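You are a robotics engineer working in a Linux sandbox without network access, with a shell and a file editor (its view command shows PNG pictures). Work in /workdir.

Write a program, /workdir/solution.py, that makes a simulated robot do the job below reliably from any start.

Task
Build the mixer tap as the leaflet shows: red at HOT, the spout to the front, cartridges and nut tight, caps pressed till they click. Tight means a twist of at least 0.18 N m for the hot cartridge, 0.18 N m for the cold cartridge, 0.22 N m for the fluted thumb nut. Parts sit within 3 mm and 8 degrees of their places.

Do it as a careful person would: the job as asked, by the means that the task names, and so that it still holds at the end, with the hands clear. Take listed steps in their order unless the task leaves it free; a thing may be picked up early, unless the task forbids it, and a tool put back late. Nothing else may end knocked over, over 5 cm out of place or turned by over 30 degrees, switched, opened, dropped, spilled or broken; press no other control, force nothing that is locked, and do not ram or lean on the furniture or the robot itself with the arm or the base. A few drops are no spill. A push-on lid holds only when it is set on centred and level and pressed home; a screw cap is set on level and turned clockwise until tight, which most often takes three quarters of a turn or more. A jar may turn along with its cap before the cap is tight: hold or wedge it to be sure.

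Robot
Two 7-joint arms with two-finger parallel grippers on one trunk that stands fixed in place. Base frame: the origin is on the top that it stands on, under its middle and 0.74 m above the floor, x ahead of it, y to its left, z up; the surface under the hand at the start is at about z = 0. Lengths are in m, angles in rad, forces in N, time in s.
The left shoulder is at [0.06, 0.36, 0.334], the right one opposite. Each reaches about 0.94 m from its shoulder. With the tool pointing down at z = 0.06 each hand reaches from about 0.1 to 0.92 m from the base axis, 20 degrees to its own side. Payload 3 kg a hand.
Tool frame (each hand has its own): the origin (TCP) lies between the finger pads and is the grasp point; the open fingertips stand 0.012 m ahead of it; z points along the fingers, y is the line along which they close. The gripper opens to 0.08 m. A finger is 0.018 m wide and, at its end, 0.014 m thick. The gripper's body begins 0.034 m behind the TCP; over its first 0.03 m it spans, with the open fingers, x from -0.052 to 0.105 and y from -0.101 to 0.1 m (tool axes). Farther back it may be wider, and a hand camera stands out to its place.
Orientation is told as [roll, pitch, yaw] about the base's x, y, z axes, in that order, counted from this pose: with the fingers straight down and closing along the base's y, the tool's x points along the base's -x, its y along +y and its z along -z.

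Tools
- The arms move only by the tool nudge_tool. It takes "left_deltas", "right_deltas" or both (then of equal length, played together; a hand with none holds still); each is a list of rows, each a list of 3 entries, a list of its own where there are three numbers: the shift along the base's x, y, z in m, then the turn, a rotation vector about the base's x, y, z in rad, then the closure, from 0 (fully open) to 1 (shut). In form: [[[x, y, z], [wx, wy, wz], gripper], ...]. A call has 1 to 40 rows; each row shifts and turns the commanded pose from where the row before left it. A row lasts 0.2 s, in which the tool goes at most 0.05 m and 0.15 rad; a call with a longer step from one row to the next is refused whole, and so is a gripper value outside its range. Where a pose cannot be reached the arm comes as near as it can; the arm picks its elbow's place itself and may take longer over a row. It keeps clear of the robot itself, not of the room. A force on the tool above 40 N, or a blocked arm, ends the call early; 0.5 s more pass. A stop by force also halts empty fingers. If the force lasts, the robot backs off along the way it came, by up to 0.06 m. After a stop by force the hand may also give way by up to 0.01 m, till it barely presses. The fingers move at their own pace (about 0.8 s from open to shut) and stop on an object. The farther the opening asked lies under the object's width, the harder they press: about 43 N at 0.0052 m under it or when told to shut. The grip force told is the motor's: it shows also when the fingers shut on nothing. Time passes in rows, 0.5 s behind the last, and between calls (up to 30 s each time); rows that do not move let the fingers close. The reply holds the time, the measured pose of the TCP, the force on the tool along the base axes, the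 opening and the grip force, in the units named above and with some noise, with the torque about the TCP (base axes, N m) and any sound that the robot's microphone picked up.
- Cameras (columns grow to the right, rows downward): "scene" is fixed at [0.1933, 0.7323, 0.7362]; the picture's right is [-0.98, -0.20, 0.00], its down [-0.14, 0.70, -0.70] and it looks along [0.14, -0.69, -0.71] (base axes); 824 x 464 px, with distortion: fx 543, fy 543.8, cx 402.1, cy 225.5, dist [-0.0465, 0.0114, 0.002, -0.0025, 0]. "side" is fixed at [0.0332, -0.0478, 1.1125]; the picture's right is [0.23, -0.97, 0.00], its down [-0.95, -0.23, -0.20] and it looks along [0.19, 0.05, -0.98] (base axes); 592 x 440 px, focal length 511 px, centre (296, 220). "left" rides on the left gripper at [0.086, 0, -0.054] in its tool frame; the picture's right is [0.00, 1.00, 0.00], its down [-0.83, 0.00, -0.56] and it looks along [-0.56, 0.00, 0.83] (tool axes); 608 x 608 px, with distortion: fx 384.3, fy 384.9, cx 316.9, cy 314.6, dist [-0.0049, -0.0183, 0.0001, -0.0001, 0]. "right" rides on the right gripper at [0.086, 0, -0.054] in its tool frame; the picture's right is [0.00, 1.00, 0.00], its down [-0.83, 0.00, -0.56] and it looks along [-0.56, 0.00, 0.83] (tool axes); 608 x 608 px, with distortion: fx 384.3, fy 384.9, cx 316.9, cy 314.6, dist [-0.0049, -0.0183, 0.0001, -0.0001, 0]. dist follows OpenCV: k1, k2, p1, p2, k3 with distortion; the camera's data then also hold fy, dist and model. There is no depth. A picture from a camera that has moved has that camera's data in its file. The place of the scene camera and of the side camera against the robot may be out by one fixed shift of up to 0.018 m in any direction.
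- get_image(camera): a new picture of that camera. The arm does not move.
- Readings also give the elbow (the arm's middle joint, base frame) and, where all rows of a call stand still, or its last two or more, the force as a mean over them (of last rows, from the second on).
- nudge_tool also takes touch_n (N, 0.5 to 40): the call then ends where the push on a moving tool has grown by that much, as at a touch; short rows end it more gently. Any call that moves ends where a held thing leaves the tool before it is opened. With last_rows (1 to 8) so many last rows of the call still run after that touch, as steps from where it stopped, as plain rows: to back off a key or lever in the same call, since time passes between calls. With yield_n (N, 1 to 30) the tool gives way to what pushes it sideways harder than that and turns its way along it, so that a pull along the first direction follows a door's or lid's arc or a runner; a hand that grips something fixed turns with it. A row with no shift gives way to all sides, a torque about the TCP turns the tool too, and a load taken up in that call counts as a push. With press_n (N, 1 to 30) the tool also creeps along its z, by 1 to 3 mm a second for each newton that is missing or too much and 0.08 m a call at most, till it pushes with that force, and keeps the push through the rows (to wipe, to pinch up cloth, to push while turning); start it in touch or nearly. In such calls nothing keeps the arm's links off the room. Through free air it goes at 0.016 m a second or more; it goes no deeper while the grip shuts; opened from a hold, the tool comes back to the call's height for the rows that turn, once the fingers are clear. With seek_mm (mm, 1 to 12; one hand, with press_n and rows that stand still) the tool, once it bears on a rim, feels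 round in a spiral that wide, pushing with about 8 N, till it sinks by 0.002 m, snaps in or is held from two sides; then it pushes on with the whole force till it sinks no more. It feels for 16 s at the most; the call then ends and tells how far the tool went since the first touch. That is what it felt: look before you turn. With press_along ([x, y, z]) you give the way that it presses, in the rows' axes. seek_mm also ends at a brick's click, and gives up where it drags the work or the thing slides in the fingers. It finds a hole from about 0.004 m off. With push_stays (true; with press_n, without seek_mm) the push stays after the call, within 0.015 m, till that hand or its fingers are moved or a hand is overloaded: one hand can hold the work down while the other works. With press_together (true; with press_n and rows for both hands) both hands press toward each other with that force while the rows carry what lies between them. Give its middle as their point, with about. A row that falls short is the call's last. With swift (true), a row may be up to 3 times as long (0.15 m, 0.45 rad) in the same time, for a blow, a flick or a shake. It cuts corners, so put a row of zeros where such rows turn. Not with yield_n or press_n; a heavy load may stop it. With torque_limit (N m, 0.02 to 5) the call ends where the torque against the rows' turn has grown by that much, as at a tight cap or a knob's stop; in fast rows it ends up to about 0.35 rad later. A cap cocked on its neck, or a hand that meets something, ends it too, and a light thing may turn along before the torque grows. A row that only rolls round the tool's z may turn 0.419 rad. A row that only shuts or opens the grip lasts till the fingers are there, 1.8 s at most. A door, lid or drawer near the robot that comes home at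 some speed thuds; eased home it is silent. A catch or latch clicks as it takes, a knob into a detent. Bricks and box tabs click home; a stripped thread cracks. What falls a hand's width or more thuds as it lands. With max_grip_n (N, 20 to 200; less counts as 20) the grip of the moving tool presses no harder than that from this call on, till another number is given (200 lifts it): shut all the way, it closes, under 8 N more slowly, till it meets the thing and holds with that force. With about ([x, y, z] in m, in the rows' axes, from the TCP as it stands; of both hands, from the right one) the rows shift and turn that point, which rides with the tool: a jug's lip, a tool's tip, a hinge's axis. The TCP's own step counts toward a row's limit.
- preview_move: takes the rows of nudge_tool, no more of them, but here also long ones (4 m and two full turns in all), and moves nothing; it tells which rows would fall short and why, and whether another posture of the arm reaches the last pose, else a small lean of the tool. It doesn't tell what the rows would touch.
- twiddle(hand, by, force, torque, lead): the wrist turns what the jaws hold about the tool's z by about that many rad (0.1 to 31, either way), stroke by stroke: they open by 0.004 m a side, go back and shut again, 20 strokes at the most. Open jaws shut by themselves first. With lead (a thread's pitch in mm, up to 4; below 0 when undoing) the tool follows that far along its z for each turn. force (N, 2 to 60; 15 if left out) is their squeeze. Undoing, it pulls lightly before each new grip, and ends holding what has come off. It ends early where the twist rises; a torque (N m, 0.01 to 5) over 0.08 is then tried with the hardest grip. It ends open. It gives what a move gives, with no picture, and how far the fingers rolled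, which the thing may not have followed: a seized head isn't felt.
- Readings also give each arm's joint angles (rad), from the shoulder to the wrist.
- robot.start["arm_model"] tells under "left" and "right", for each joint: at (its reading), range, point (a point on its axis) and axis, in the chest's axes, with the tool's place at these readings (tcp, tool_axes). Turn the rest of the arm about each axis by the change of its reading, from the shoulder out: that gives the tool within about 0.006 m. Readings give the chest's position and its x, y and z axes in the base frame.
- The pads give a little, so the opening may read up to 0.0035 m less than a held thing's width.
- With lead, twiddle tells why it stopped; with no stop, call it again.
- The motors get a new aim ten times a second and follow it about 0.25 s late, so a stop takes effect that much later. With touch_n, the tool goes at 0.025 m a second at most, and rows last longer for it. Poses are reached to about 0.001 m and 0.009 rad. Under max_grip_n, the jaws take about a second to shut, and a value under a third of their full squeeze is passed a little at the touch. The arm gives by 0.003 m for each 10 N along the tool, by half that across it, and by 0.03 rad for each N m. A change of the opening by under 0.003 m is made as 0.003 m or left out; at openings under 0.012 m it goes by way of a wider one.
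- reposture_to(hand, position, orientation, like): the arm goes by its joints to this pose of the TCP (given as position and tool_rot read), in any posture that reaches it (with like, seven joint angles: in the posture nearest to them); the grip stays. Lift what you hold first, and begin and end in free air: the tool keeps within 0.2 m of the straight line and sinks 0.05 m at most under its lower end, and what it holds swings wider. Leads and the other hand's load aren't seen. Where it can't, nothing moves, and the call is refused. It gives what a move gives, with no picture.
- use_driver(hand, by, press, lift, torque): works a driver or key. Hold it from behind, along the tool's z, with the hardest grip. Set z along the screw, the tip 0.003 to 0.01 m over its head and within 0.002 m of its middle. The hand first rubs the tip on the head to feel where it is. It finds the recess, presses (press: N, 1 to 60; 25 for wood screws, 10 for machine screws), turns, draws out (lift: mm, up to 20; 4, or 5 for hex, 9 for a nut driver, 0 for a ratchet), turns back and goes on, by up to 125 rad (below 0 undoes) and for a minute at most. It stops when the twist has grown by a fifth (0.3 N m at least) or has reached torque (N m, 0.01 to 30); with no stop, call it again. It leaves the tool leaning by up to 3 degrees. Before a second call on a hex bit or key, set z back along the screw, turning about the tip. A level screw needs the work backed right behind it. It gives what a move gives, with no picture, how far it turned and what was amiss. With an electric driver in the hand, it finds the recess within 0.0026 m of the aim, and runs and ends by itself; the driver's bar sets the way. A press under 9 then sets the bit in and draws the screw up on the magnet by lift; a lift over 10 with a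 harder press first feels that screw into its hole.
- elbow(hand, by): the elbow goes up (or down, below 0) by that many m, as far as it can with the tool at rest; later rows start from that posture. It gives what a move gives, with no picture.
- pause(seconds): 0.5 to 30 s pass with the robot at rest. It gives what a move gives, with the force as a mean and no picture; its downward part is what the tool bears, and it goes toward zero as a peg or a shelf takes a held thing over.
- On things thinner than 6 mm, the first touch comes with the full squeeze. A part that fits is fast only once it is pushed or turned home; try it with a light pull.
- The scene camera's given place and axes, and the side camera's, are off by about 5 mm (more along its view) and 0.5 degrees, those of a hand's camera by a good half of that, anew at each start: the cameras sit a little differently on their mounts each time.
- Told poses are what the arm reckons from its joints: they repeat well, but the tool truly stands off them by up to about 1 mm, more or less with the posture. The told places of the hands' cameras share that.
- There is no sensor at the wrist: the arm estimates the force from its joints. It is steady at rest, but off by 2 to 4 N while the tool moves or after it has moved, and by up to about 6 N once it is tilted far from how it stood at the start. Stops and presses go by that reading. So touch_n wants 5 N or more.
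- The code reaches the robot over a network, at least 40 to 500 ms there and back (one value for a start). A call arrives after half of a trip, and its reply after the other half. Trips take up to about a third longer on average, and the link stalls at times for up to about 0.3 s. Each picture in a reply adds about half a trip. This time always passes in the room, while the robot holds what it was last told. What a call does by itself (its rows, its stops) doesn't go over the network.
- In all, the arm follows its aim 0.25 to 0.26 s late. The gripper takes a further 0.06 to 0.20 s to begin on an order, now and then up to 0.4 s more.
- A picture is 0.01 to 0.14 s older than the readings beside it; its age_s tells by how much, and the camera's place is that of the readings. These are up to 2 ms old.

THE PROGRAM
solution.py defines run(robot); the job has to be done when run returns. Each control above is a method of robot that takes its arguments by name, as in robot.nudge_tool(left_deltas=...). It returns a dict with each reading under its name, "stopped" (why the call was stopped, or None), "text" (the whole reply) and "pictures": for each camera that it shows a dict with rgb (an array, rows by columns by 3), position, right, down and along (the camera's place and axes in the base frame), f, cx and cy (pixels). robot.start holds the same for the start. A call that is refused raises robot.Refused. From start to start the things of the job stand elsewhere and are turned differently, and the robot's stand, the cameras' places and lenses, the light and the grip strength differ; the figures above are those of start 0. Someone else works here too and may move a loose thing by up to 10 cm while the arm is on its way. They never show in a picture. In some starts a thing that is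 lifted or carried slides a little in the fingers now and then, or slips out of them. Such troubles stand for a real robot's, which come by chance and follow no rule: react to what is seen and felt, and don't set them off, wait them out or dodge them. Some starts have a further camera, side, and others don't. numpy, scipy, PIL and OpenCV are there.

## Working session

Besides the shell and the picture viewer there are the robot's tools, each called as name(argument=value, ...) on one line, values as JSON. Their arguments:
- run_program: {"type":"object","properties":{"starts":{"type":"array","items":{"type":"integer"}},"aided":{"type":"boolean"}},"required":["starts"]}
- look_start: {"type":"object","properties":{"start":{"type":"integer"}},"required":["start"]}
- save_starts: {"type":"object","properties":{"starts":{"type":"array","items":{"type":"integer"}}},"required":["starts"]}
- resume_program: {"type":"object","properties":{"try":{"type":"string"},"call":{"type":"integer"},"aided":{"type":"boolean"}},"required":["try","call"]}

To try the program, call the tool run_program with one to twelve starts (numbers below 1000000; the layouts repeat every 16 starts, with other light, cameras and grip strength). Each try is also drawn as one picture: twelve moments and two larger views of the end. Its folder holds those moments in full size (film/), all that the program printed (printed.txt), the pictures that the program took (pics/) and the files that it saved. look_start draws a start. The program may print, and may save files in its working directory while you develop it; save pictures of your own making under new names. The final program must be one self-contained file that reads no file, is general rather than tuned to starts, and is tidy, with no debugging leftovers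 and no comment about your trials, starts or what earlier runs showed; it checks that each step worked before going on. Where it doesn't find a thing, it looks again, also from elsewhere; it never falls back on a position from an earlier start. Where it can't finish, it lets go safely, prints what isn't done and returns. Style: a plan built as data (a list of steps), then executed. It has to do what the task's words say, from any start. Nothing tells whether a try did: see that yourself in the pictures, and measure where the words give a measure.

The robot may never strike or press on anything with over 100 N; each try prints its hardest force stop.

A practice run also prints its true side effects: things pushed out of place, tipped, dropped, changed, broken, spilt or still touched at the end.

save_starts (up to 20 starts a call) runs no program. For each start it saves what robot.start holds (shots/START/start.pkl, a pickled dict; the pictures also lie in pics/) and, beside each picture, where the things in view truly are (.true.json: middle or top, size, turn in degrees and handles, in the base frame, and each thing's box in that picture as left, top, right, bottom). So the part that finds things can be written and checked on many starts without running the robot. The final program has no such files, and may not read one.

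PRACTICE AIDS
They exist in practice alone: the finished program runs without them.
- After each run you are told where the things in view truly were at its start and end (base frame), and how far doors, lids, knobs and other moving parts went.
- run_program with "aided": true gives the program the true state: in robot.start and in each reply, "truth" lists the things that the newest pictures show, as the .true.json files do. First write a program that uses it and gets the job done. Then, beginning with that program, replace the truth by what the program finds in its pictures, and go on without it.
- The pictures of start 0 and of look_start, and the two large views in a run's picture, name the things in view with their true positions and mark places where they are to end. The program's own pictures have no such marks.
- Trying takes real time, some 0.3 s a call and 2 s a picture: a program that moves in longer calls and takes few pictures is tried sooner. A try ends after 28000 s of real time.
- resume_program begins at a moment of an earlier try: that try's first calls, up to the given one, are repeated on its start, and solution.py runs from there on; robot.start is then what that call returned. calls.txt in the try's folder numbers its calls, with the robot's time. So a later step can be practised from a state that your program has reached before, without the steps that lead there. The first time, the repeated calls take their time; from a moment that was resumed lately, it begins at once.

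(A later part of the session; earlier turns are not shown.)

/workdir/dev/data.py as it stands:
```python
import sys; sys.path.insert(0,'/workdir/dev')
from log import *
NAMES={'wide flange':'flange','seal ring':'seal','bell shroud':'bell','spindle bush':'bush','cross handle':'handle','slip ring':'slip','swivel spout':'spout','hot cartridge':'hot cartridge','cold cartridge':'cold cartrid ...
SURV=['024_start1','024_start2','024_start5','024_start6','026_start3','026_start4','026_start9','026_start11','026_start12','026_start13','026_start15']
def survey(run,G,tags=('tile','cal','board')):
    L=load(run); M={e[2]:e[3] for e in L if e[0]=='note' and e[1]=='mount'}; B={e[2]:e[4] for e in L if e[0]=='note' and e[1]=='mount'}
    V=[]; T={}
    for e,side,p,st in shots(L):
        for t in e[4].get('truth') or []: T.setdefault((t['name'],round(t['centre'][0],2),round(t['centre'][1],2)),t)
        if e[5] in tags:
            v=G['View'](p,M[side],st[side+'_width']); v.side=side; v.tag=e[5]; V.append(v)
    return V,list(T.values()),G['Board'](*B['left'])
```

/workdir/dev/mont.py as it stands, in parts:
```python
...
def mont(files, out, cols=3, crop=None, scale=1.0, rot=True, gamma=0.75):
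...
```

```bash
cd /workdir; ls runs; cat dev/man.py dev/man2.py dev/mont.py dev/vis.py; cat tmp/t9.py; ls runs/026_start3 runs/021*; cat shots/0/pics/000_scene.true.json | head -60
```

```text
002_start0
003_start0
004_start0
005_start0
006_start0
007_start0
008_start0
009_start0
010_start0
011_start0
012_start0
013_start0
014_start0
015_start0
016_start0
017_start0
018_start0
019_start0
020_start0
021_start0
022_start0
023_start0
024_start1
024_start2
024_start5
024_start6
025_start12
025_start5
026_start0
026_start11
026_start12
026_start13
026_start15
026_start3
026_start4
026_start9
class Man(Dev):
    def __init__(s, robot):
        super().__init__(robot); s.c={h:s.pos(h) for h in s.g}; s.k=0; s.y={h:s.last[h+'_tool_rot'][2] for h in s.g}
    def sh(s,h,tag):
        r=s.last; print(f"{tag:12s} t{r['time_s']:.0f}", (s.pos(h)*1000).round(1).tolist(), r[h+'_tool_rot'], 'F',r[h+'_force'],'T',r[h+'_ft_torque'],'w',r[h+'_width'],r[h+'_grip_force'], [l[:330] for l in r['text'].split('\n') if not l.startswith(('left_','right_','chest','time_s','left joints','right joints'))] or '')
    def rows(s,h,rows,**kw):
        return s.call('nudge_tool',**{h+'_deltas':[[[float(x) for x in a],[float(x) for x in b],s.g[h]] for a,b in rows]},**kw)
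    def go(s,h,p=None,yaw=None,z=None,step=0.045,w=None,**kw):
        p=s.c[h].copy() if p is None else np.array(p,float)
        if len(p)==2: p=np.r_[p,s.c[h][2]]
        if z is not None: p[2]=z
        if w is not None: s.g[h]=1-w/0.08
        yaw=s.y[h] if yaw is None else yaw
        d=p-s.c[h]; a=yaw-s.y[h]; n=int(max(1,np.ceil(np.linalg.norm(d)/step),np.ceil(abs(a)/0.14)))
        r=s.rows(h,[(d/n,(0,0,a/n))]*n,**kw); s.c[h]=p; s.y[h]=yaw
        if r['stopped']: s.c[h][2]=s.pos(h)[2]
        return r
    def width(s,h,w,**kw):
        s.g[h]=1-w/0.08; return s.rows(h,[((0,0,0),(0,0,0))],**kw)
    def tr(s,h,name):
        s.k+=1; p=s.snap(h,f'{s.k:02d}{name}')
        P=s.pos(h)
        print('   truth',[(t['name'],t['centre'],t['yaw'],t['tilt'],t['foot_top_z']) for t in p['truth'] or [] if np.hypot(*(np.array(t['centre'])-P)[:2])<0.03 and name[:3] in t['name'].replace('spindle','').replace('swivel','')])
    def pick(s,h,name,xy,z,yaw,wo,wc=0,**kw):
        s.go(h,z=0.16); s.go(h,xy,yaw,w=wo); s.go(h,z=z+0.05); s.tr(h,name+'_pre'); s.go(h,z=z,step=0.02); s.sh(h,name+' down')
        s.width(h,wc,**kw); s.sh(h,'grip'); s.tr(h,name+'_grip'); s.go(h,z=z+0.03,step=0.01); s.sh(h,'lift'); s.go(h,z=0.16); s.tr(h,name+'_held')
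    def put(s,h,name,xy,z0,z1,yaw):
        s.go(h,xy,yaw); s.go(h,z=z0,step=0.025); s.sh(h,'hover'); s.tr(h,name+'_hover'); s.go(h,z=z1,step=0.002,touch_n=6); s.sh(h,'touch'); s.tr(h,name+'_in')
    def press(s,h,n,rows=8,**kw):
        s.rows(h,[((0,0,0),(0,0,0))]*rows,press_n=n,**kw); s.sh(h,f'press{n}'); s.c[h][2]=s.pos(h)[2]-max(0,s.last[h+'_force'][2])*0.0003
    def leave(s,h,name,w):
        s.width(h,w); s.go(h,z=s.c[h][2]+0.05,step=0.02); s.sh(h,'left'); s.tr(h,name+'_done')
from scipy.optimize import minimize
def grads(v):
    if not hasattr(v,'gx'):
        v.gx=cv2.Sobel(v.img,cv2.CV_32F,1,0,ksize=3)/8; v.gy=cv2.Sobel(v.img,cv2.CV_32F,0,1,ksize=3)/8
def score(v,c,r,z,n=48):
    grads(v); a=np.linspace(0,2*np.pi,n,endpoint=False); c=np.asarray(c)
    P=np.stack(np.broadcast_arrays(c[...,:1]+r*np.cos(a),c[...,1:2]+r*np.sin(a),z+0*a),-1); uv=v.proj(P)
    t=np.roll(uv,-1,-2)-np.roll(uv,1,-2); t/=np.linalg.norm(t,axis=-1,keepdims=True)+1e-9
    g=v.samp(uv,v.gx)*t[...,1:]-v.samp(uv,v.gy)*t[...,:1]
    return np.sqrt(np.linalg.norm(g,axis=-1)).mean(-1)
MOD=dict(flange=[(15.6,9.7),(24.6,9.2)],seal=[(15.2,26.5),(11.6,27.6)],cart=[(4,61.4),(12,36.2)],bell=[(4.8,43),(19.2,40),(16,43)],bush=[(4.4,12),(7.5,12)],handle=[(8,13),(13.6,12),(12,14)],cap=[(11,10)],slip=[(9.4,28.4),(17,28.8)],spout=[(9.4,30.6),(18,30.6),(10.6,32)],nut=[(17,9.5),(14,14)])
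CORR=dict(left=np.array([-1.244,-1.747,3.551,-2.392,6.157,-3.183])*1e-3,right=np.array([4.606,1.12,-3.514,-2.454,.294,-2.829])*1e-3)
def locate(v,kind,c,rng=0.005):
    c=np.array(c,float)
    for st,n in ((rng/10,10),(0.0001,5)):
        g=np.arange(-n,n+1)*st; G=c+np.stack(np.meshgrid(g,g),-1).reshape(-1,2)
        S=sum(score(v,G,r*1e-3,z*1e-3) for r,z in MOD[kind]); c=G[S.argmax()]
    return c
class Man2(Man):
    def __init__(s,robot,C):
        super().__init__(robot); s.C=C; s.th={h:0 for h in s.g}
    def rp(s,h,p,yaw,pitch=0):
        c=s.C[h]; Q=c.inverse(np.array(p,float),ori(yaw,pitch),288); q=Q[np.argmin(abs(Q[:,2])+abs(Q[:,4])*.5)]
        s.call('reposture_to',hand=h,position=[float(x) for x in p],orientation=[0,float(pitch),float(yaw)],like=q.tolist()); s.c[h]=np.array(p,float); s.y[h]=yaw; s.th[h]=pitch
        if s.last['stopped']: s.sh(h,'RP STOP')
    def pick(s,h,name,xy,z,yaw,wo,wc=0,pitch=0,off=(0,0),**kw):
        s.width(h,wo); s.rp(h,[*xy,0.16],yaw,pitch); s.go(h,z=z+0.055); s.k+=1; v=V(s.snap(h,f'{s.k:02d}{name}_pre'),CORR[h]); c=locate(v,name,xy); print('located',c*1000)
        s.go(h,c+off); s.go(h,z=z,step=0.004,touch_n=6); s.sh(h,name+' down')
        s.width(h,wc,**kw); s.sh(h,'grip'); s.tr(h,name+'_grip'); s.go(h,z=z+0.03,step=0.01); s.sh(h,'lift'); s.go(h,z=0.16)
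    def put(s,h,name,xy,z0,z1,yaw):
        s.rp(h,[*xy,0.16],yaw,s.th[h]); s.go(h,z=z0,step=0.025); s.tr(h,name+'_hover'); s.go(h,z=z1,step=0.002,touch_n=6); s.sh(h,'touch'); s.tr(h,name+'_in')
    def leave(s,h,name,w):
        s.width(h,w); s.go(h,z=max(.16,s.c[h][2]+0.05),step=0.02); s.sh(h,'left'); s.tr(h,name+'_done')
CH=None
import sys, cv2, numpy as np
def mont(files, out, cols=3, crop=None, scale=1.0, rot=True, gamma=0.75):
    ims=[]
    for f in files:
        im=cv2.imread(f) if isinstance(f,str) else f
        if crop: im=im[crop[1]:crop[3],crop[0]:crop[2]]
        if rot: im=im[::-1,::-1]
        im=(255*(im/255.)**gamma).astype(np.uint8)
        if scale!=1: im=cv2.resize(im,None,fx=scale,fy=scale,interpolation=cv2.INTER_CUBIC if scale>1 else cv2.INTER_AREA)
        im=np.ascontiguousarray(im)
        if isinstance(f,str): cv2.putText(im,f.split('/')[-1][:-4],(3,14),0,0.5,(0,255,255),1)
        ims.append(im)
    h=max(i.shape[0] for i in ims); w=max(i.shape[1] for i in ims)
    rows=(len(ims)+cols-1)//cols
    M=np.zeros((rows*h,cols*w,3),np.uint8)
    for i,im in enumerate(ims): M[(i//cols)*h:(i//cols)*h+im.shape[0],(i%cols)*w:(i%cols)*w+im.shape[1]]=im
    cv2.imwrite(out,M)
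import numpy as np, cv2, pickle
from scipy.spatial.transform import Rotation as Rot
from scipy.optimize import least_squares
from scipy.ndimage import map_coordinates
R0 = np.diag([-1.0, 1.0, -1.0])
def rmat(rpy): return Rot.from_euler('xyz', rpy).as_matrix() @ R0
class V:
    def __init__(s, p, corr=None):
        if isinstance(p,str): s.name=p.split('/')[-1][:-4]; p=pickle.load(open(p,'rb'))
        s.p=p; s.rgb=p['rgb']; s.f=np.array([p['f'],p.get('fy',p['f'])]); s.c=np.array([p['cx'],p['cy']]); s.k=np.array(p.get('dist',np.zeros(5)))
        M=np.array([p['right'],p['down'],p['along']]).T; u,_,vt=np.linalg.svd(M); s.R0=u@vt; s.p0=np.array(p['position'])
        s.set(np.zeros(6) if corr is None else corr)
        s.img=cv2.GaussianBlur(np.sqrt(s.rgb.astype(np.float32)/255),(0,0),0.6)
    def set(s,c): s.R=s.R0@Rot.from_rotvec(c[3:]).as_matrix(); s.o=s.p0+s.R0@c[:3]
    def proj(s,P):
        q=(np.asarray(P)-s.o)@s.R; x=q[...,0]/q[...,2]; y=q[...,1]/q[...,2]; r=x*x+y*y; k=s.k
        g=1+r*(k[0]+r*(k[1]+r*k[4]))
        return np.stack([x*g+2*k[2]*x*y+k[3]*(r+2*x*x), y*g+k[2]*(r+2*y*y)+2*k[3]*x*y],-1)*s.f+s.c
    def ray(s,uv):
        K=np.array([[s.f[0],0,s.c[0]],[0,s.f[1],s.c[1]],[0,0,1]])
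        n=cv2.undistortPoints(np.array(uv,float).reshape(-1,1,2),K,s.k).reshape(-1,2)
        return np.c_[n,np.ones(len(n))]@s.R.T
    def hit(s,uv,z):
        d=s.ray(uv); return s.o+d*((z-s.o[2])/d[:,2:])
    def samp(s,uv,img=None):
        img=s.img if img is None else img
        sh=uv.shape[:-1]; u=uv.reshape(-1,2)
        return np.stack([map_coordinates(img[...,c],[u[:,1],u[:,0]],order=1,mode='nearest') for c in range(img.shape[2])],-1).reshape(*sh,-1)
    def rect(s,c,z,half,res):
        hx,hy=(half,half) if np.isscalar(half) else half
        a=np.arange(-hx,hx,res); b=np.arange(-hy,hy,res)
        P=np.stack([c[0]-a[:,None]+0*b, c[1]-b[None]+0*a[:,None], z+0*a[:,None]+0*b],-1)
        uv=s.proj(P).astype(np.float32)
        return cv2.remap(s.rgb,uv[...,0],uv[...,1],cv2.INTER_CUBIC)
    def sect(s,c,rmax,z0,z1,res):
        "picture on the vertical plane through c, square to the view"
        d=np.array(c[:2])-s.o[:2]; d/=np.linalg.norm(d); e=np.array([d[1],-d[0]])
        r=np.arange(-rmax,rmax,res); z=np.arange(z1,z0,-res)
        P=np.stack([c[0]+e[0]*r[None]+0*z[:,None],c[1]+e[1]*r[None]+0*z[:,None],z[:,None]+0*r],-1)
        uv=s.proj(P).astype(np.float32); return cv2.remap(s.rgb,uv[...,0],uv[...,1],cv2.INTER_CUBIC)
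def circ(c,r,z,a): return np.stack([c[0]+r*np.cos(a),c[1]+r*np.sin(a),z+0*a],-1)
import sys,time; sys.path.insert(0,'/workdir/dev')
from data import *; from mont import mont
G=code(); globals().update(G)
NM={'slip':'slip ring','cap':'red cap'}
for run in SURV:
    V,T,B=survey(run,G,('tile',)); t0=time.time()
    room=Room((-.5,.5),None,[np.array([.06,.36,.334]),np.array([.06,-.36,.334])]); room.settle_round(B)
    lf=find_leaflet(V,B); room.leaflet=lf
    room.take_stock(V,Area([.33,B.xy[1]],(.36,.66),1.5*MM),{k:k.count for k in KINDS.values()})
    bad=[]; ye=[]; err=0
    for t in T:
        k=NM.get(NAMES[t['name']],NAMES[t['name']]); c=np.array(t['centre'][:2]); a=np.radians(t['yaw'])
        if k=='spout': c=c+.05*np.array([-np.sin(a),np.cos(a)]); a-=np.pi/2
        ps=[p for p in room.parts if p.kind.name==k and norm(p.foot[:2]-c)<.006]
        if not ps: bad.append((k,c)); continue
        p=ps[0]; err=max(err,norm(p.foot[:2]-c))
        if p.kind.limbs or p.kind.flats: ye.append(round(float(np.degrees(wrap(p.yaw-a,2*np.pi/(p.kind.limbs or 6))))))
    print(run,round(time.time()-t0,1),len(room.parts),len(room.racks),'bad',bad,'err',round(err*1000,1),'yaw',ye,(lf-B.xy).round(2).tolist(),[(p.kind.name,round(float(room.likelihood(p)),2)) for p in room.parts[-2:]])
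runs/021_start0:
01slip_pre.pkl
01slip_pre.png
02slip_grip.pkl
02slip_grip.png
03slip_hover.pkl
03slip_hover.png
04slip_in.pkl
04slip_in.png
05slip_done.pkl
05slip_done.png
06spout_pre.pkl
06spout_pre.png
07spout_grip.pkl
07spout_grip.png
08spout_held.pkl
08spout_held.png
09spout_hover.pkl
09spout_hover.png
10spout_in.pkl
10spout_in.png
11spout_done.pkl
11spout_done.png
12slip_pre.pkl
12slip_pre.png
13slip_grip.pkl
13slip_grip.png
14slip_hover.pkl
14slip_hover.png
15slip_in.pkl
15slip_in.png
16slip_done.pkl
16slip_done.png
17nut_pre.pkl
17nut_pre.png
18nut_grip.pkl
18nut_grip.png
19nut_hover.pkl
19nut_hover.png
20nut_in.pkl
20nut_in.png
21nut_tw.pkl
21nut_tw.png
22nut_tw.pkl
22nut_tw.png
23nut_tw.pkl
23nut_tw.png
24nut_tw.pkl
24nut_tw.png
25nut_tw.pkl
25nut_tw.png
26nut_tw.pkl
26nut_tw.png
27nut_tw.pkl
27nut_tw.png
28nut_tw.pkl
28nut_tw.png
calls.txt
film.png
printed.txt
solution.py

runs/026_start3:
calls.txt
film
film.png
log.pkl
pics
printed.txt
solution.py
{"time_s": 0.0, "things": [{"name": "wide flange", "centre": [0.416, 0.374, 0.005], "size": [0.052, 0.052, 0.01], "yaw": -162.0, "tilt": 0, "foot_top_z": [0.0, 0.01], "box": [286, 370, 322, 405]}, {"name": "seal ring", "centre": [0.239, 0.346, 0.027], "size": [0.03, 0.03, 0.005], "yaw": -62.0, "tilt": 0, "foot_top_z": [0.024, 0.029], "box": [416, 375, 437, 395]}, {"name": "bell shroud", "centre": [0.419, 0.202, 0.022], "size": [0.041, 0.041, 0.043], "yaw": -146.0, "tilt": 0, "foot_top_z": [0.0, 0.043], "box": [321, 273, 348, 306]}, {"name": "spindle bush", "centre": [0.091, 0.0, 0.006], "size": [0.015, 0.015, 0.012], "yaw": 59.0, "tilt": 0, "foot_top_z": [0.0, 0.013], "box": [532, 232, 541, 242]}, {"name": "cross handle", "centre": [0.122, 0.138, 0.007], "size": [0.057, 0.057, 0.014], "yaw": 32.0, "tilt": 0, "foot_top_z":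 [0.0, 0.014], "box": [499, 279, 531, 306]}, {"name": "slip ring", "centre": [0.289, 0.251, 0.027], "size": [0.034, 0.034, 0.005], "yaw": -62.0, "tilt": 0, "foot_top_z": [0.024, 0.029], "box": [394, 314, 416, 334]}, {"name": "wide flange", "centre": [0.325, -0.433, 0.005], "size": [0.052, 0.052, 0.01], "yaw": 21.0, "tilt": 0, "foot_top_z": [0.0, 0.01], "box": [435, 91, 457, 106]}, {"name": "seal ring", "centre": [0.17, -0.241, 0.027], "size": [0.03, 0.03, 0.005], "yaw": -76.0, "tilt": 0, "foot_top_z": [0.024, 0.029], "box": [498, 140, 511, 150]}, {"name": "bell shroud", "centre": [0.27, -0.125, 0.022], "size": [0.041, 0.041, 0.043], "yaw": -177.0, "tilt": 0, "foot_top_z": [0.0, 0.043], "box": [441, 162, 461, 190]}, {"name": "spindle bush", "centre": [0.291, -0.217, 0.006], "size": [0.015, 0.015, 0.012], "yaw": -59.0, "tilt": 0, "foot_top_z": [0.0, 0.013], "box": [443, 148, 451, 157]}, {"name": "cross handle", "centre": [0.456, 0.099, 0.007], "size": [0.057, 0.057, 0.014], "yaw": -169.0, "tilt": 0, "foot_top_z": [0.0, 0.014], "box": [316, 233, 348, 259]}, {"name": "slip ring", "centre": [0.196, -0.346, 0.027], "size": [0.034, 0.034, 0.005], "yaw": -76.0, "tilt": 0, "foot_top_z": [0.024, 0.029], "box": [489, 112, 504, 122]}, {"name": "swivel spout", "centre": [0.258, 0.068, 0.023], "size": [0.036, 0.136, 0.046], "yaw": -168.0, "tilt": 0, "foot_top_z": [0.0, 0.046], "box": [431, 213, 451, 281]}, {"name": "hot cartridge", "centre": [0.264, 0.299, 0.034], "size": [0.029, 0.025, 0.056], "yaw": -62.0, "tilt": 0, "foot_top_z": [0.006, 0.063], "box": [406, 338, 424, 364]}, {"name": "index cap", "centre": [0.46, 0.308, 0.006], "size": [0.022, 0.022, 0.012], "yaw": -88.0, "tilt": 0, "foot_top_z": [0.0, 0.012], "box": [283, 336, 298, 352]}, {"name": "cold cartridge", "centre": [0.183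, -0.293, 0.034], "size": [0.029, 0.025, 0.056], "yaw": -76.0, "tilt": 0, "foot_top_z": [0.006, 0.063], "box": [493, 116, 507, 138]}]}
```

View /workdir/start0/pics/000_scene.png

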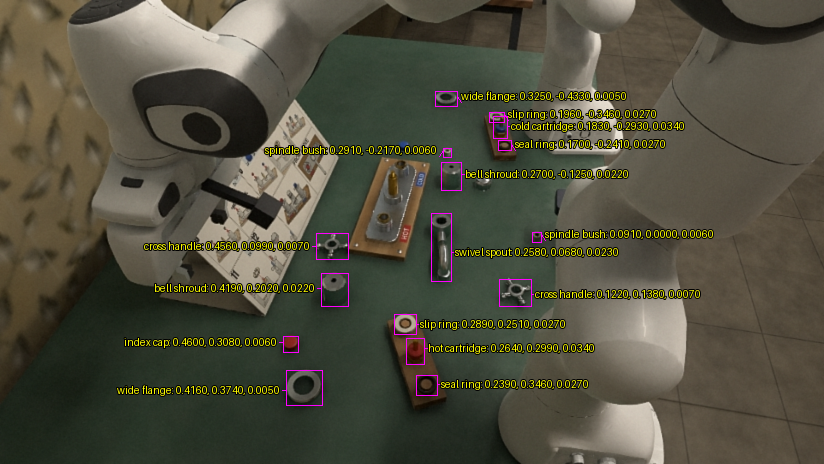

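```bash
cd /workdir; ls runs/011_start0 runs/012_start0 runs/015_start0 runs/016_start0 runs/022_start0 | grep -v png | tr '\n' ' '; python -c "
import sys; sys.path.insert(0,'dev')
from mont import mont
import glob
f=['runs/021_start0/'+n+'.png' for n in ['01slip_pre','02slip_grip','03slip_hover','04slip_in','06spout_pre','07spout_grip','09spout_hover','10spout_in','17nut_pre','18nut_grip','19nut_hover','20nut_in']]
mont(f,'tmp/m.png',cols=4,scale=0.7)
"
```

```text
runs/011_start0: 01seal_pre.pkl 02seal_grip.pkl 03seal_hover.pkl 04seal_in.pkl 05seal_done.pkl 06cart_pre.pkl 07cart_grip.pkl 08cart_hover.pkl 09cart_in.pkl 10cart_done.pkl calls.txt printed.txt solution.py  runs/012_start0: 01cart_pre.pkl 02cart_grip.pkl 03held.pkl 04cart_hover.pkl 05cart_in.pkl 06cart_done.pkl 07cart_above.pkl calls.txt printed.txt solution.py  runs/015_start0: 01bell_pre.pkl 02bell_grip.pkl 03bell_hover.pkl 04bell_in.pkl 05bell_done.pkl 06bush_pre.pkl 07bush_grip.pkl 08bush_hover.pkl 09bush_in.pkl 10bush_done.pkl 11handle_pre.pkl 12handle_grip.pkl 13handle_hover.pkl 14handle_in.pkl 15handle_done.pkl 16cap_pre.pkl 17cap_grip.pkl 18cap_hover.pkl 19cap_in.pkl 20cap_p.pkl 21cap_p.pkl 22cap_p.pkl 23cap_p.pkl 24cap_done.pkl calls.txt printed.txt solution.py  runs/016_start0: 01handle_p.pkl 02handle_p.pkl 03handle_p.pkl 04handle_p.pkl 05handle_p.pkl 06handle_done.pkl 07cap_pre.pkl 08cap_grip.pkl 09cap_hover.pkl 10cap_in.pkl 11cap_p.pkl 12cap_p.pkl 13cap_p.pkl 14cap_p.pkl 15cap_p.pkl 16cap_done.pkl calls.txt printed.txt solution.py  runs/022_start0: 01slip_pre.pkl 02slip_grip.pkl 03slip_hover.pkl 04slip_in.pkl 05slip_done.pkl 06nut_pre.pkl 07nut_grip.pkl 08nut_hover.pkl 09nut_in.pkl 10nut_seek.pkl 11nut_tw.pkl calls.txt printed.txt solution.py 
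```

View /workdir/tmp/m.png

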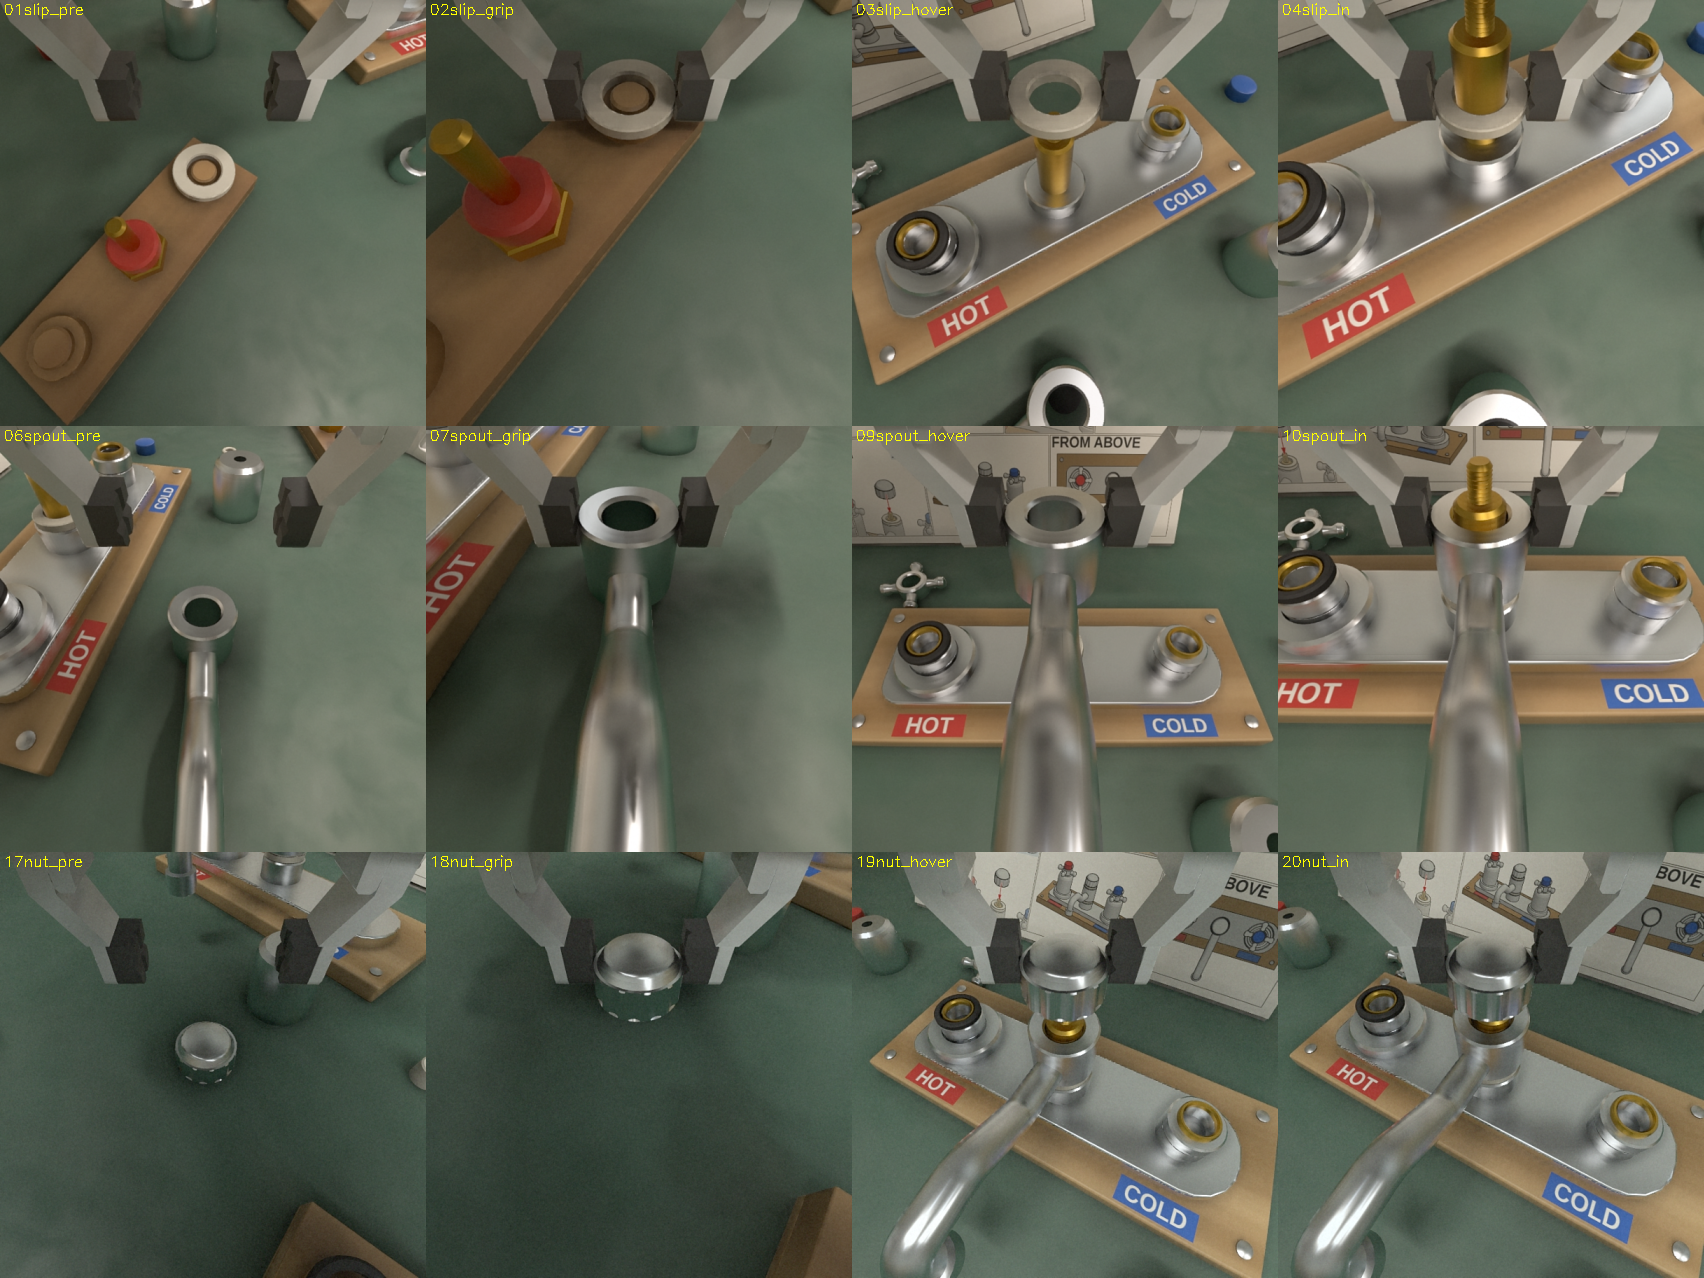

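```bash
cd /workdir; for r in 011 012 013 022 023; do echo == $r; cut -c1-420 runs/${r}_start0/printed.txt | head -40; sed -n '/^def run/,$p' runs/${r}_start0/solution.py | cut -c1-260; done
```

```text
== 011
located [239.2 345.9]
seal down    t40 [238.9, 345.6, 40.6] [-0.003, 0.548, -0.084] F [0.3, 0.7, 0.1] T [-0.22, 0.1, 0.02] w 0.0447 0.0 ["stopped in row 14 (left hand): the force on the tool changed by as much as was asked; the commanded pose now lies on the row's line, as far along as the tool got"]
grip         t42 [238.9, 345.6, 40.6] [-0.003, 0.546, -0.084] F [0.3, 0.6, -0.1] T [-0.21, 0.11, 0.01] w 0.0294 5.3 
   truth [('seal ring', [0.239, 0.346, 0.027], -62.0, 1, [0.024, 0.03])]
lift         t44 [239.2, 346.4, 66.1] [-0.003, 0.546, -0.084] F [0.4, 0.3, -2.0] T [-0.1, 0.22, -0.12] w 0.0294 5.6 
   truth [('wide flange', [0.37, 0.048, 0.029], -162.0, 0, [0.024, 0.034]), ('seal ring', [0.369, 0.048, 0.058], -109.0, 1, [0.055, 0.061])]
touch        t53 [369.6, 46.6, 61.3] [0.0, 0.551, -0.901] F [0.4, 0.8, 0.5] T [-0.18, -0.06, 0.07] w 0.0294 7.4 ["stopped in row 8 (left hand): the force on the tool changed by as much as was asked; the commanded pose now lies on the row's line, as far along as the tool got"]
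   truth [('wide flange', [0.37, 0.048, 0.029], -162.0, 0, [0.024, 0.034]), ('seal ring', [0.37, 0.048, 0.049], -109.0, 0, [0.046, 0.051])]
left         t56 [368.7, 46.8, 160.4] [0.0, 0.55, -0.901] F [1.3, 0.2, -1.4] T [-0.03, 0.05, -0.04] w 0.0405 0.0 
   truth [('wide flange', [0.37, 0.048, 0.029], -162.0, 0, [0.024, 0.034]), ('seal ring', [0.369, 0.048, 0.049], -109.0, 0, [0.046, 0.051])]
located [264.4 298.1]
cart down    t66 [264.8, 297.7, 41.4] [0.002, 0.4, -0.288] F [-0.1, 0.3, 0.0] T [-0.13, 0.16, 0.05] w 0.0444 0.1 
grip         t68 [264.7, 297.8, 41.5] [0.002, 0.398, -0.29] F [-0.2, 0.7, 0.6] T [-0.11, 0.16, 0.04] w 0.0237 43.4 
   truth [('hot cartridge', [0.266, 0.297, 0.035], -75.0, 2, [0.006, 0.064])]
lift         t70 [264.4, 297.6, 71.1] [0.002, 0.4, -0.29] F [1.2, 0.0, -1.5] T [-0.23, 0.34, 0.18] w 0.0237 42.2 
RP STOP      t72 [264.2, 297.5, 160.7] [0.001, 0.4, -0.29] F [0.7, 0.2, -1.0] T [-0.19, 0.21, -0.04] w 0.0 32.7 ['stopped (left hand): the held thing left the tool; the commanded pose is now the measured one']
   truth []
touch        t78 [264.5, 297.2, 61.7] [0.002, 0.4, -0.288] F [0.8, 0.5, 1.2] T [-0.22, 0.05, 0.16] w 0.0 32.9 
   truth []
left         t81 [263.7, 297.8, 161.8] [0.002, 0.398, -0.29] F [0.2, 0.6, -1.5] T [-0.09, 0.2, -0.08] w 0.0453 0.1 
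   truth []
def run(robot):
    d = Man2(robot,chains(ST0)); h='left'; H=np.array([0.36899,0.0474])
    d.rp('right',[0.4,-0.55,0.35],-0.5)
    d.rp(h,[0.36,0.25,0.18],-0.3,0.5)
    d.pick(h,'seal',[0.239,0.346],0.0365,-0.08,0.045,0.0285,pitch=0.55)
    d.put(h,'seal',H,0.072,0.052,-0.9); d.leave(h,'seal',0.04)
    d.pick(h,'cart',[0.264,0.299],0.041,-0.29,0.045,pitch=0.4)
    d.put(h,'cart',H,0.097,0.06,-0.9)
    d.leave(h,'cart',0.045)
== 012
located [264.1 298.1]
cart down    t66 [264.4, 297.5, 36.2] [-0.002, 0.401, -0.037] F [0.6, 0.7, -0.4] T [-0.19, 0.27, 0.11] w 0.0453 0.1 
grip         t67 [264.4, 297.5, 36.2] [-0.002, 0.401, -0.035] F [0.7, 0.5, -0.3] T [-0.19, 0.28, 0.1] w 0.024 42.8 
   truth [('hot cartridge', [0.264, 0.298, 0.034], -62.0, 0, [0.006, 0.063])]
lift         t69 [263.8, 297.6, 65.8] [-0.002, 0.401, -0.037] F [0.4, 0.8, -2.0] T [0.02, 0.26, 0.01] w 0.024 42.2 
up           t70 [264.2, 297.9, 160.2] [-0.004, 0.4, -0.037] F [1.0, -0.6, -2.1] T [0.03, 0.4, -0.04] w 0.024 42.9 
   truth [('hot cartridge', [0.264, 0.298, 0.158], -62.0, 0, [0.13, 0.186])]
   truth [('wide flange', [0.37, 0.048, 0.029], -162.0, 0, [0.024, 0.034]), ('seal ring', [0.37, 0.048, 0.049], -105.0, 0, [0.046, 0.051]), ('hot cartridge', [0.369, 0.048, 0.086], -112.0, 0, [0.057, 0.114])]
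touch        t77 [369.7, 47.5, 76.0] [0.0, 0.4, -0.899] F [1.3, 1.2, 0.8] T [-0.23, 0.08, 0.16] w 0.024 42.7 ["stopped in row 8 (left hand): the force on the tool changed by as much as was asked; the commanded pose now lies on the row's line, as far along as the tool got"]
   truth [('wide flange', [0.37, 0.048, 0.029], -162.0, 0, [0.024, 0.034]), ('seal ring', [0.37, 0.048, 0.049], -105.0, 0, [0.046, 0.051]), ('hot cartridge', [0.37, 0.048, 0.074], -112.0, 0, [0.045, 0.102])]
left         t80 [369.3, 48.0, 160.4] [0.0, 0.398, -0.899] F [1.9, -0.4, -1.7] T [0.0, 0.18, 0.05] w 0.045 0.0 
   truth [('wide flange', [0.37, 0.048, 0.029], -162.0, 0, [0.024, 0.034]), ('seal ring', [0.37, 0.048, 0.049], -105.0, 0, [0.046, 0.051]), ('hot cartridge', [0.37, 0.048, 0.074], -112.0, 0, [0.045, 0.102])]
   truth [('wide flange', [0.37, 0.048, 0.029], -162.0, 0, [0.024, 0.034]), ('seal ring', [0.37, 0.048, 0.049], -105.0, 0, [0.046, 0.051]), ('hot cartridge', [0.37, 0.048, 0.074], -112.0, 0, [0.045, 0.102])]
def run(robot):
    d = Man2(robot,chains(ST0)); h='left'; H=np.array([0.36899,0.0474])
    d.pick(h,'cart',[0.264,0.299],0.0355,-0.035,0.045,pitch=0.4); d.sh(h,'up'); d.tr(h,'held')
    d.put(h,'cart',H,0.088,0.06,-0.9)
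    d.leave(h,'cart',0.045)
    d.rp(h,[*H,0.16],-0.9); d.go(h,z=0.11); d.tr(h,'cart_above')
== 013
down         t87 [369.2, 47.0, 72.9] [-0.001, 0.003, -0.902] F [0.9, 1.2, 1.0] T [-0.32, 0.14, 0.12] w 0.045 0.1 
twiddle      t96 [370.1, 47.3, 72.3] [-0.003, 0.002, 2.241] F [-0.5, 0.7, 0.5] T [-0.17, -0.09, 0.09] w 0.0384 0.1 ['fingers rolled: 3.142', 'strokes: 2']
   truth [('wide flange', [0.37, 0.048, 0.029], -162.0, 0, [0.024, 0.034]), ('seal ring', [0.37, 0.048, 0.049], -105.0, 0, [0.046, 0.051]), ('hot cartridge', [0.37, 0.048, 0.073], 69.0, 0, [0.045, 0.101])]
time_s: 96.1
left_position: [0.3701, 0.0473, 0.0723]
left_tool_rot: [-0.003, 0.002, 2.241]
left_force: [-0.5, 0.7, 0.5]
left_mean force: [-0.43, 0.64, 0.54]
left_ft_torque: [-0.17, -0.09, 0.09]
left_width: 0.0384
left_grip_force: 0.1
left_joint angles: [-0.222, 0.433, 0.878, 2.529, -0.826, 0.457, -2.663]
left_elbow: [0.25, 0.3378, 0.5991]
right_position: [0.4007, -0.5497, 0.3497]
right_tool_rot: [0.0, -0.002, -0.499]
right_force: [-1.5, 0.4, -0.2]
right_mean force: [-1.5, 0.39, -0.36]
right_ft_torque: [-0.07, -0.19, 0.18]
right_width: 0.0801
right_grip_force: 0.0
right_joint angles: [-0.525, -0.501, 0.016, 2.525, 0.009, 1.115, -0.016]
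right_elbow: [-0.008, -0.3189, 0.6511]
chest position: [0.0001, -0.0001, 0.3339]
chest axes: [[1.0, 0.0, 0.0], [0.0, 1.0, 0.0], [0.0, 0.0, 1.0]]
fingers rolled: 3.142
strokes: 2
twiddle      t114 [370.4, 46.8, 72.0] [-0.005, 0.002, 2.239] F [0.8, 1.3, -0.3] T [-0.18, 0.27, 0.17] w 0.0387 0.1 ['fingers rolled: 3.142', 'strokes: 2']
   truth [('wide flange', [0.37, 0.048, 0.029], -162.0, 0, [0.024, 0.034]), ('seal ring', [0.37, 0.048, 0.049], -105.0, 0, [0.046, 0.051]), ('hot cartridge', [0.37, 0.048, 0.072], -112.0, 0, [0.044, 0.1])]
twiddle      t132 [370.1, 47.2, 71.2] [-0.002, 0.005, 2.238] F [0.0, 0.7, -0.3] T [-0.37, -0.08, 0.02] w 0.0384 0.0 ['fingers rolled: 3.142', 'strokes: 2']
   truth [('wide flange', [0.37, 0.048, 0.029], -162.0, 0, [0.024, 0.034]), ('seal ring', [0.37, 0.048, 0.049], -105.0, 0, [0.046, 0.051]), ('hot cartridge', [0.37, 0.048, 0.071], 68.0, 0, [0.043, 0.1])]
twiddle      t150 [370.4, 47.1, 70.4] [-0.005, 0.011, 2.236] F [-0.5, -0.2, 0.5] T [-0.16, 0.1, 0.22] w 0.0384 0.0 ['fingers rolled: 3.142', 'strokes: 2']
   truth [('wide flange', [0.37, 0.048, 0.029], -162.0, 0, [0.024, 0.034]), ('seal ring', [0.37, 0.048, 0.049], -105.0, 0, [0.046, 0.051]), ('hot cartridge', [0.37, 0.048, 0.071], -111.0, 0, [0.042, 0.099])]
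twiddle      t168 [369.7, 47.5, 69.6] [-0.003, 0.01, 2.232] F [1.4, 0.9, -0.7] T [-0.24, 0.33, -0.06] w 0.0384 0.1 ['fingers rolled: 3.142', 'strokes: 2']
   truth [('wide flange', [0.37, 0.048, 0.029], -162.0, 0, [0.024, 0.034]), ('seal ring', [0.37, 0.048, 0.049], -105.0, 0, [0.046, 0.051]), ('hot cartridge', [0.37, 0.048, 0.07], 68.0, 0, [0.042, 0.098])]
twiddle      t194 [369.8, 47.2, 69.4] [0.009, 0.01, -2.96] F [0.6, 0.5, -0.3] T [-0.14, 0.12, -0.01] w 0.0384 0.0 ['fingers rolled: 2.286', 'strokes: 3', 'stopped: the twist at the wrist rose to the torque asked for']
   truth [('wide flange', [0.37, 0.048, 0.029], -162.0, 0, [0.024, 0.034]), ('seal ring', [0.37, 0.048, 0.049], -105.0, 0, [0.046, 0.051]), ('hot cartridge', [0.37, 0.048, 0.069], -108.0, 0, [0.041, 0.098])]
def run(robot):
    d = Man2(robot,chains(ST0)); h='left'; H=np.array([0.36899,0.0474])
    d.go(h,z=0.0725,step=0.004,touch_n=6); d.sh(h,'down')
    for i in range(6):
        r=d.call('twiddle',hand=h,by=3.14,force=20,torque=0.25,lead=1.5); d.sh(h,'twiddle'); d.tr(h,'cart_tw')
        if i==0: print(r['text'])
        if r['stopped']: break
== 022
0.5 ['0.02 B', '0.016J', '0.015B', '0.015B', '0.018B', '0.012J', '0.017J']
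0.65 ['0.01 B', '0.02 B', '0.02 B', '0.02 B', '0.02 B', '0.003B', '0.012B']
0.75 ['0.017J', '0.015B', '0.015B', '0.015B', '0.015B', '0.006J', '0.017J']
0.85 ['0.01 B', 'ok', 'ok', 'ok', 'ok', '0.003B', '0.012B']
0.95 ['0.01 B', 'ok', 'ok', 'ok', 'ok', '0.003B', '0.012B']
right hand would fall short: row 1, 2 (row 1: the arm would meet the robot's body; short by 0.012 m and 0.14 rad; no clear posture reaches the last pose from here; it does with the tool turned by [-0.192, 0.384, -0.297] rad about the base axes)
near         t134 [199.8, -346.6, 75.0] [0.0, 0.883, 0.103] F [-1.0, 2.3, -1.8] T [-0.03, -0.13, 0.23] w 0.0459 0.1 
[ 195.8 -345. ]
down         t138 [196.1, -345.7, 35.1] [0.0, 0.883, 0.103] F [-3.0, 3.1, -2.0] T [-0.1, -0.16, 0.42] w 0.0459 0.1 
grip         t139 [196.0, -345.7, 35.2] [0.0, 0.883, 0.103] F [-3.2, 3.1, -1.8] T [-0.09, -0.16, 0.41] w 0.0324 42.7 
   truth [('slip ring', [0.196, -0.346, 0.027], -76.0, 0, [0.024, 0.029])]
   truth [('slip ring', [0.37, -0.03, 0.043], -65.0, 0, [0.04, 0.045]), ('slip ring', [0.369, -0.03, 0.107], -82.0, 0, [0.105, 0.11])]
touch        t150 [369.3, -29.2, 91.8] [-0.004, 0.878, -0.002] F [-1.2, 2.9, -1.3] T [-0.09, -0.01, 0.29] w 0.0324 42.8 ["stopped in row 15 (right hand): the force on the tool changed by as much as was asked; the commanded pose now lies on the row's line, as far along as the tool got"]
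   truth [('slip ring', [0.37, -0.03, 0.043], -65.0, 0, [0.04, 0.045]), ('slip ring', [0.37, -0.029, 0.084], -82.0, 0, [0.081, 0.086])]
left         t153 [368.7, -29.8, 160.2] [-0.004, 0.878, -0.002] F [-1.3, 1.8, -2.5] T [-0.06, -0.07, 0.03] w 0.0444 0.0 
   truth [('slip ring', [0.37, -0.03, 0.043], -65.0, 0, [0.04, 0.045]), ('slip ring', [0.37, -0.03, 0.08], -81.0, 3, [0.077, 0.084])]
located [ 206.1 -129.5]
nut down     t164 [205.7, -129.2, 18.4] [0.003, 0.0, 0.304] F [-1.0, -0.9, -0.9] T [0.05, -0.18, 0.25] w 0.0444 0.1 
grip         t165 [205.6, -129.2, 18.5] [0.003, 0.0, 0.304] F [-1.0, -0.8, -0.5] T [0.05, -0.19, 0.23] w 0.033 42.8 
   truth []
lift         t167 [205.8, -129.3, 48.7] [0.003, 0.0, 0.304] F [-1.9, 0.5, -2.5] T [0.06, -0.29, -0.01] w 0.033 42.4 
   truth []
touch        t174 [368.7, -28.3, 111.5] [0.002, -0.002, 0.503] F [-2.0, -0.4, -0.5] T [0.13, -0.17, 0.06] w 0.033 43.2 ["stopped in row 7 (right hand): the force on the tool changed by as much as was asked; the commanded pose now lies on the row's line, as far along as the tool got"]
   truth []
press10      t181 [371.5, -28.6, 107.3] [-0.002, 0.005, 0.501] F [-1.7, -1.9, -0.8] T [0.1, -0.05, 0.12] w 0.033 42.6 ['the right tool went since the first touch: [0.0026, -0.0005, -0.004]', 'stopped in row 3 (right hand): it sank and bears again, or is held from two sides; the commanded pose is now the measured one']
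   truth []
twiddle      t248 [369.5, -29.4, 102.2] [0.002, 0.005, -1.073] F [-0.2, -1.0, -0.4] T [0.03, -0.07, 0.09] w 0.0513 0.1 ['fingers rolled: 17.279', 'strokes: 7']
   truth []
def run(robot):
    d = Man2(robot,chains(ST0)); h='right'; MR=np.array([0.3688,-0.02884])
    def prev(p,R):
        p0,Ra=d.pos(h),d.rot(h); up=np.array(p)+[0,0,0.05]
        r=robot.preview_move(right_deltas=[[(up-p0).tolist(),Rot.from_matrix(R@Ra.T).as_rotvec().tolist(),0.4],[[0,0,-0.05],[0,0,0],0.4]]); return r['text']
    P=[0.1955,-0.3451,0.0365]; best=None
    for t in (0.5,0.65,0.75,0.85,0.95):
        row=[]
        for dy in (-0.9,-0.6,-0.3,0,0.3,0.6,0.9):
            x=prev(P,ori(0.1+dy,t)); row.append('ok' if 'every row' in x else x[x.find('short by')+9:][:5]+('B' if 'body' in x else 'J'))
        print(t,row)
    print(x)
    d.rp(h,[0.27,-0.34,0.12],0.1,0.88); d.width(h,0.046); d.go(h,[0.2,-0.346,0.075],step=0.02); d.sh(h,'near')
    d.k+=1; v=V(d.snap(h,f'{d.k:02d}slip_pre'),CORR[h]); c=locate(v,'slip',[0.196,-0.346]); print(c*1000)
    d.go(h,c); d.go(h,z=0.0355,step=0.004,touch_n=6); d.sh(h,'down'); d.width(h,0); d.sh(h,'grip'); d.tr(h,'slip_grip'); d.go(h,z=0.075,step=0.01); d.go(h,[0.27,-0.34,0.12],step=0.02)
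    d.put(h,'slip',MR,0.115,0.08,0.0); d.leave(h,'slip',0.044)
    d.pick(h,'nut',[0.204,-0.131],0.018,0.3,0.046)
    d.put(h,'nut',MR,0.12,0.09,0.5)
    d.press(h,10,3,seek_mm=5); d.tr(h,'nut_seek')
    if d.pos(h)[2]<0.110:
        r=d.call('twiddle',hand=h,by=31,force=20,torque=0.4,lead=1.25); d.sh(h,'twiddle'); d.tr(h,'nut_tw')
== 023
[(' ring', [0.37, -0.03, 0.043], -65.0, 0, [0.04, 0.045]), (' ring', [0.37, -0.03, 0.08], -81.0, 3, [0.077, 0.084]), ('spout', [0.319, -0.03, 0.066], -90.0, 3, [0.04, 0.092])]
twiddle      t303 [369.8, -29.6, 99.5] [0.002, 0.002, -0.519] F [-1.8, -0.1, -0.3] T [0.06, -0.22, 0.18] w 0.0513 0.0 ['fingers rolled: 12.008', 'strokes: 5']
[(' ring', [0.37, -0.03, 0.043], -65.0, 0, [0.04, 0.045]), (' ring', [0.37, -0.03, 0.08], -81.0, 2, [0.077, 0.084]), ('spout', [0.319, -0.03, 0.066], -90.0, 3, [0.04, 0.092])]
twiddle      t360 [369.9, -29.7, 98.0] [0.005, -0.009, 0.045] F [-1.6, -0.3, -1.0] T [0.08, -0.18, 0.08] w 0.051 0.0 ['fingers rolled: 12.008', 'strokes: 5']
[(' ring', [0.37, -0.03, 0.043], -67.0, 0, [0.04, 0.045]), (' ring', [0.371, -0.03, 0.079], -87.0, 0, [0.077, 0.082]), ('spout', [0.32, -0.027, 0.068], -94.0, 0, [0.045, 0.091])]
twiddle      t391 [370.1, -29.1, 96.6] [-0.004, -0.007, 0.892] F [-0.4, -0.1, -1.3] T [0.06, -0.04, 0.05] w 0.051 0.1 ['fingers rolled: 3.264', 'strokes: 3', 'stopped: the twist at the wrist rose to the torque asked for']
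[(' ring', [0.37, -0.03, 0.043], -67.0, 0, [0.04, 0.045]), (' ring', [0.371, -0.03, 0.079], -87.0, 0, [0.077, 0.082]), ('spout', [0.32, -0.027, 0.068], -94.0, 0, [0.045, 0.091])]
grip         t393 [370.0, -29.1, 96.5] [-0.004, -0.007, 0.895] F [-0.6, 0.0, -1.2] T [-0.19, -0.25, 0.13] w 0.0324 43.3 
0 0.871 [-0.27, -0.26, 0.51] 0.0324 []
1 0.828 [0.32, 0.13, 0.54] 0.0327 []
2 0.79 [0.21, 0.01, 0.53] 0.0327 []
3 0.75 [-0.34, -0.37, 0.22] 0.033 []
4 0.703 [-0.1, -0.36, 0.47] 0.033 []
[(' ring', [0.37, -0.03, 0.043], -68.0, 0, [0.04, 0.045]), (' ring', [0.371, -0.03, 0.079], -88.0, 0, [0.077, 0.082]), ('spout', [0.32, -0.027, 0.068], -94.0, 0, [0.045, 0.091])]
left         t402 [370.0, -29.0, 160.9] [-0.002, -0.007, 0.692] F [0.0, -0.9, -1.8] T [0.1, 0.01, -0.06] w 0.0501 0.1 
   truth []
[(' ring', [0.37, -0.03, 0.043], -68.0, 0, [0.04, 0.045]), (' ring', [0.371, -0.03, 0.079], -88.0, 0, [0.077, 0.082]), ('spout', [0.32, -0.027, 0.068], -94.0, 0, [0.045, 0.091])]
def run(robot):
    d = Man2(robot,chains(ST0)); h='right'
    def tt():
        p=d.snap(h,'x'); return [(t['name'][-5:],t['centre'],t['yaw'],t['tilt'],t['foot_top_z']) for t in p['truth'] if abs(t['centre'][1]+0.03)<0.02]
    print(tt())
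    for i in range(4):
        r=d.call('twiddle',hand=h,by=12,force=20,torque=0.4,lead=1.25); d.sh(h,'twiddle'); print(tt())
        if 'twist' in r['text']: break
    d.width(h,0); d.sh(h,'grip')
    for i in range(5):
        d.rows(h,[((0,0,0),(0,0,-0.04))]+[((0,0,0),(0,0,0))]*2); r=d.last; print(i,r[h+'_tool_rot'][2],r[h+'_ft_torque'],r[h+'_width'],[l for l in r['text'].split('\n') if 'heard' in l or 'stop' in l])
    print(tt())
    d.c[h]=d.pos(h); d.y[h]=d.last[h+'_tool_rot'][2]; d.leave(h,'nut',0.05); print(tt())
```

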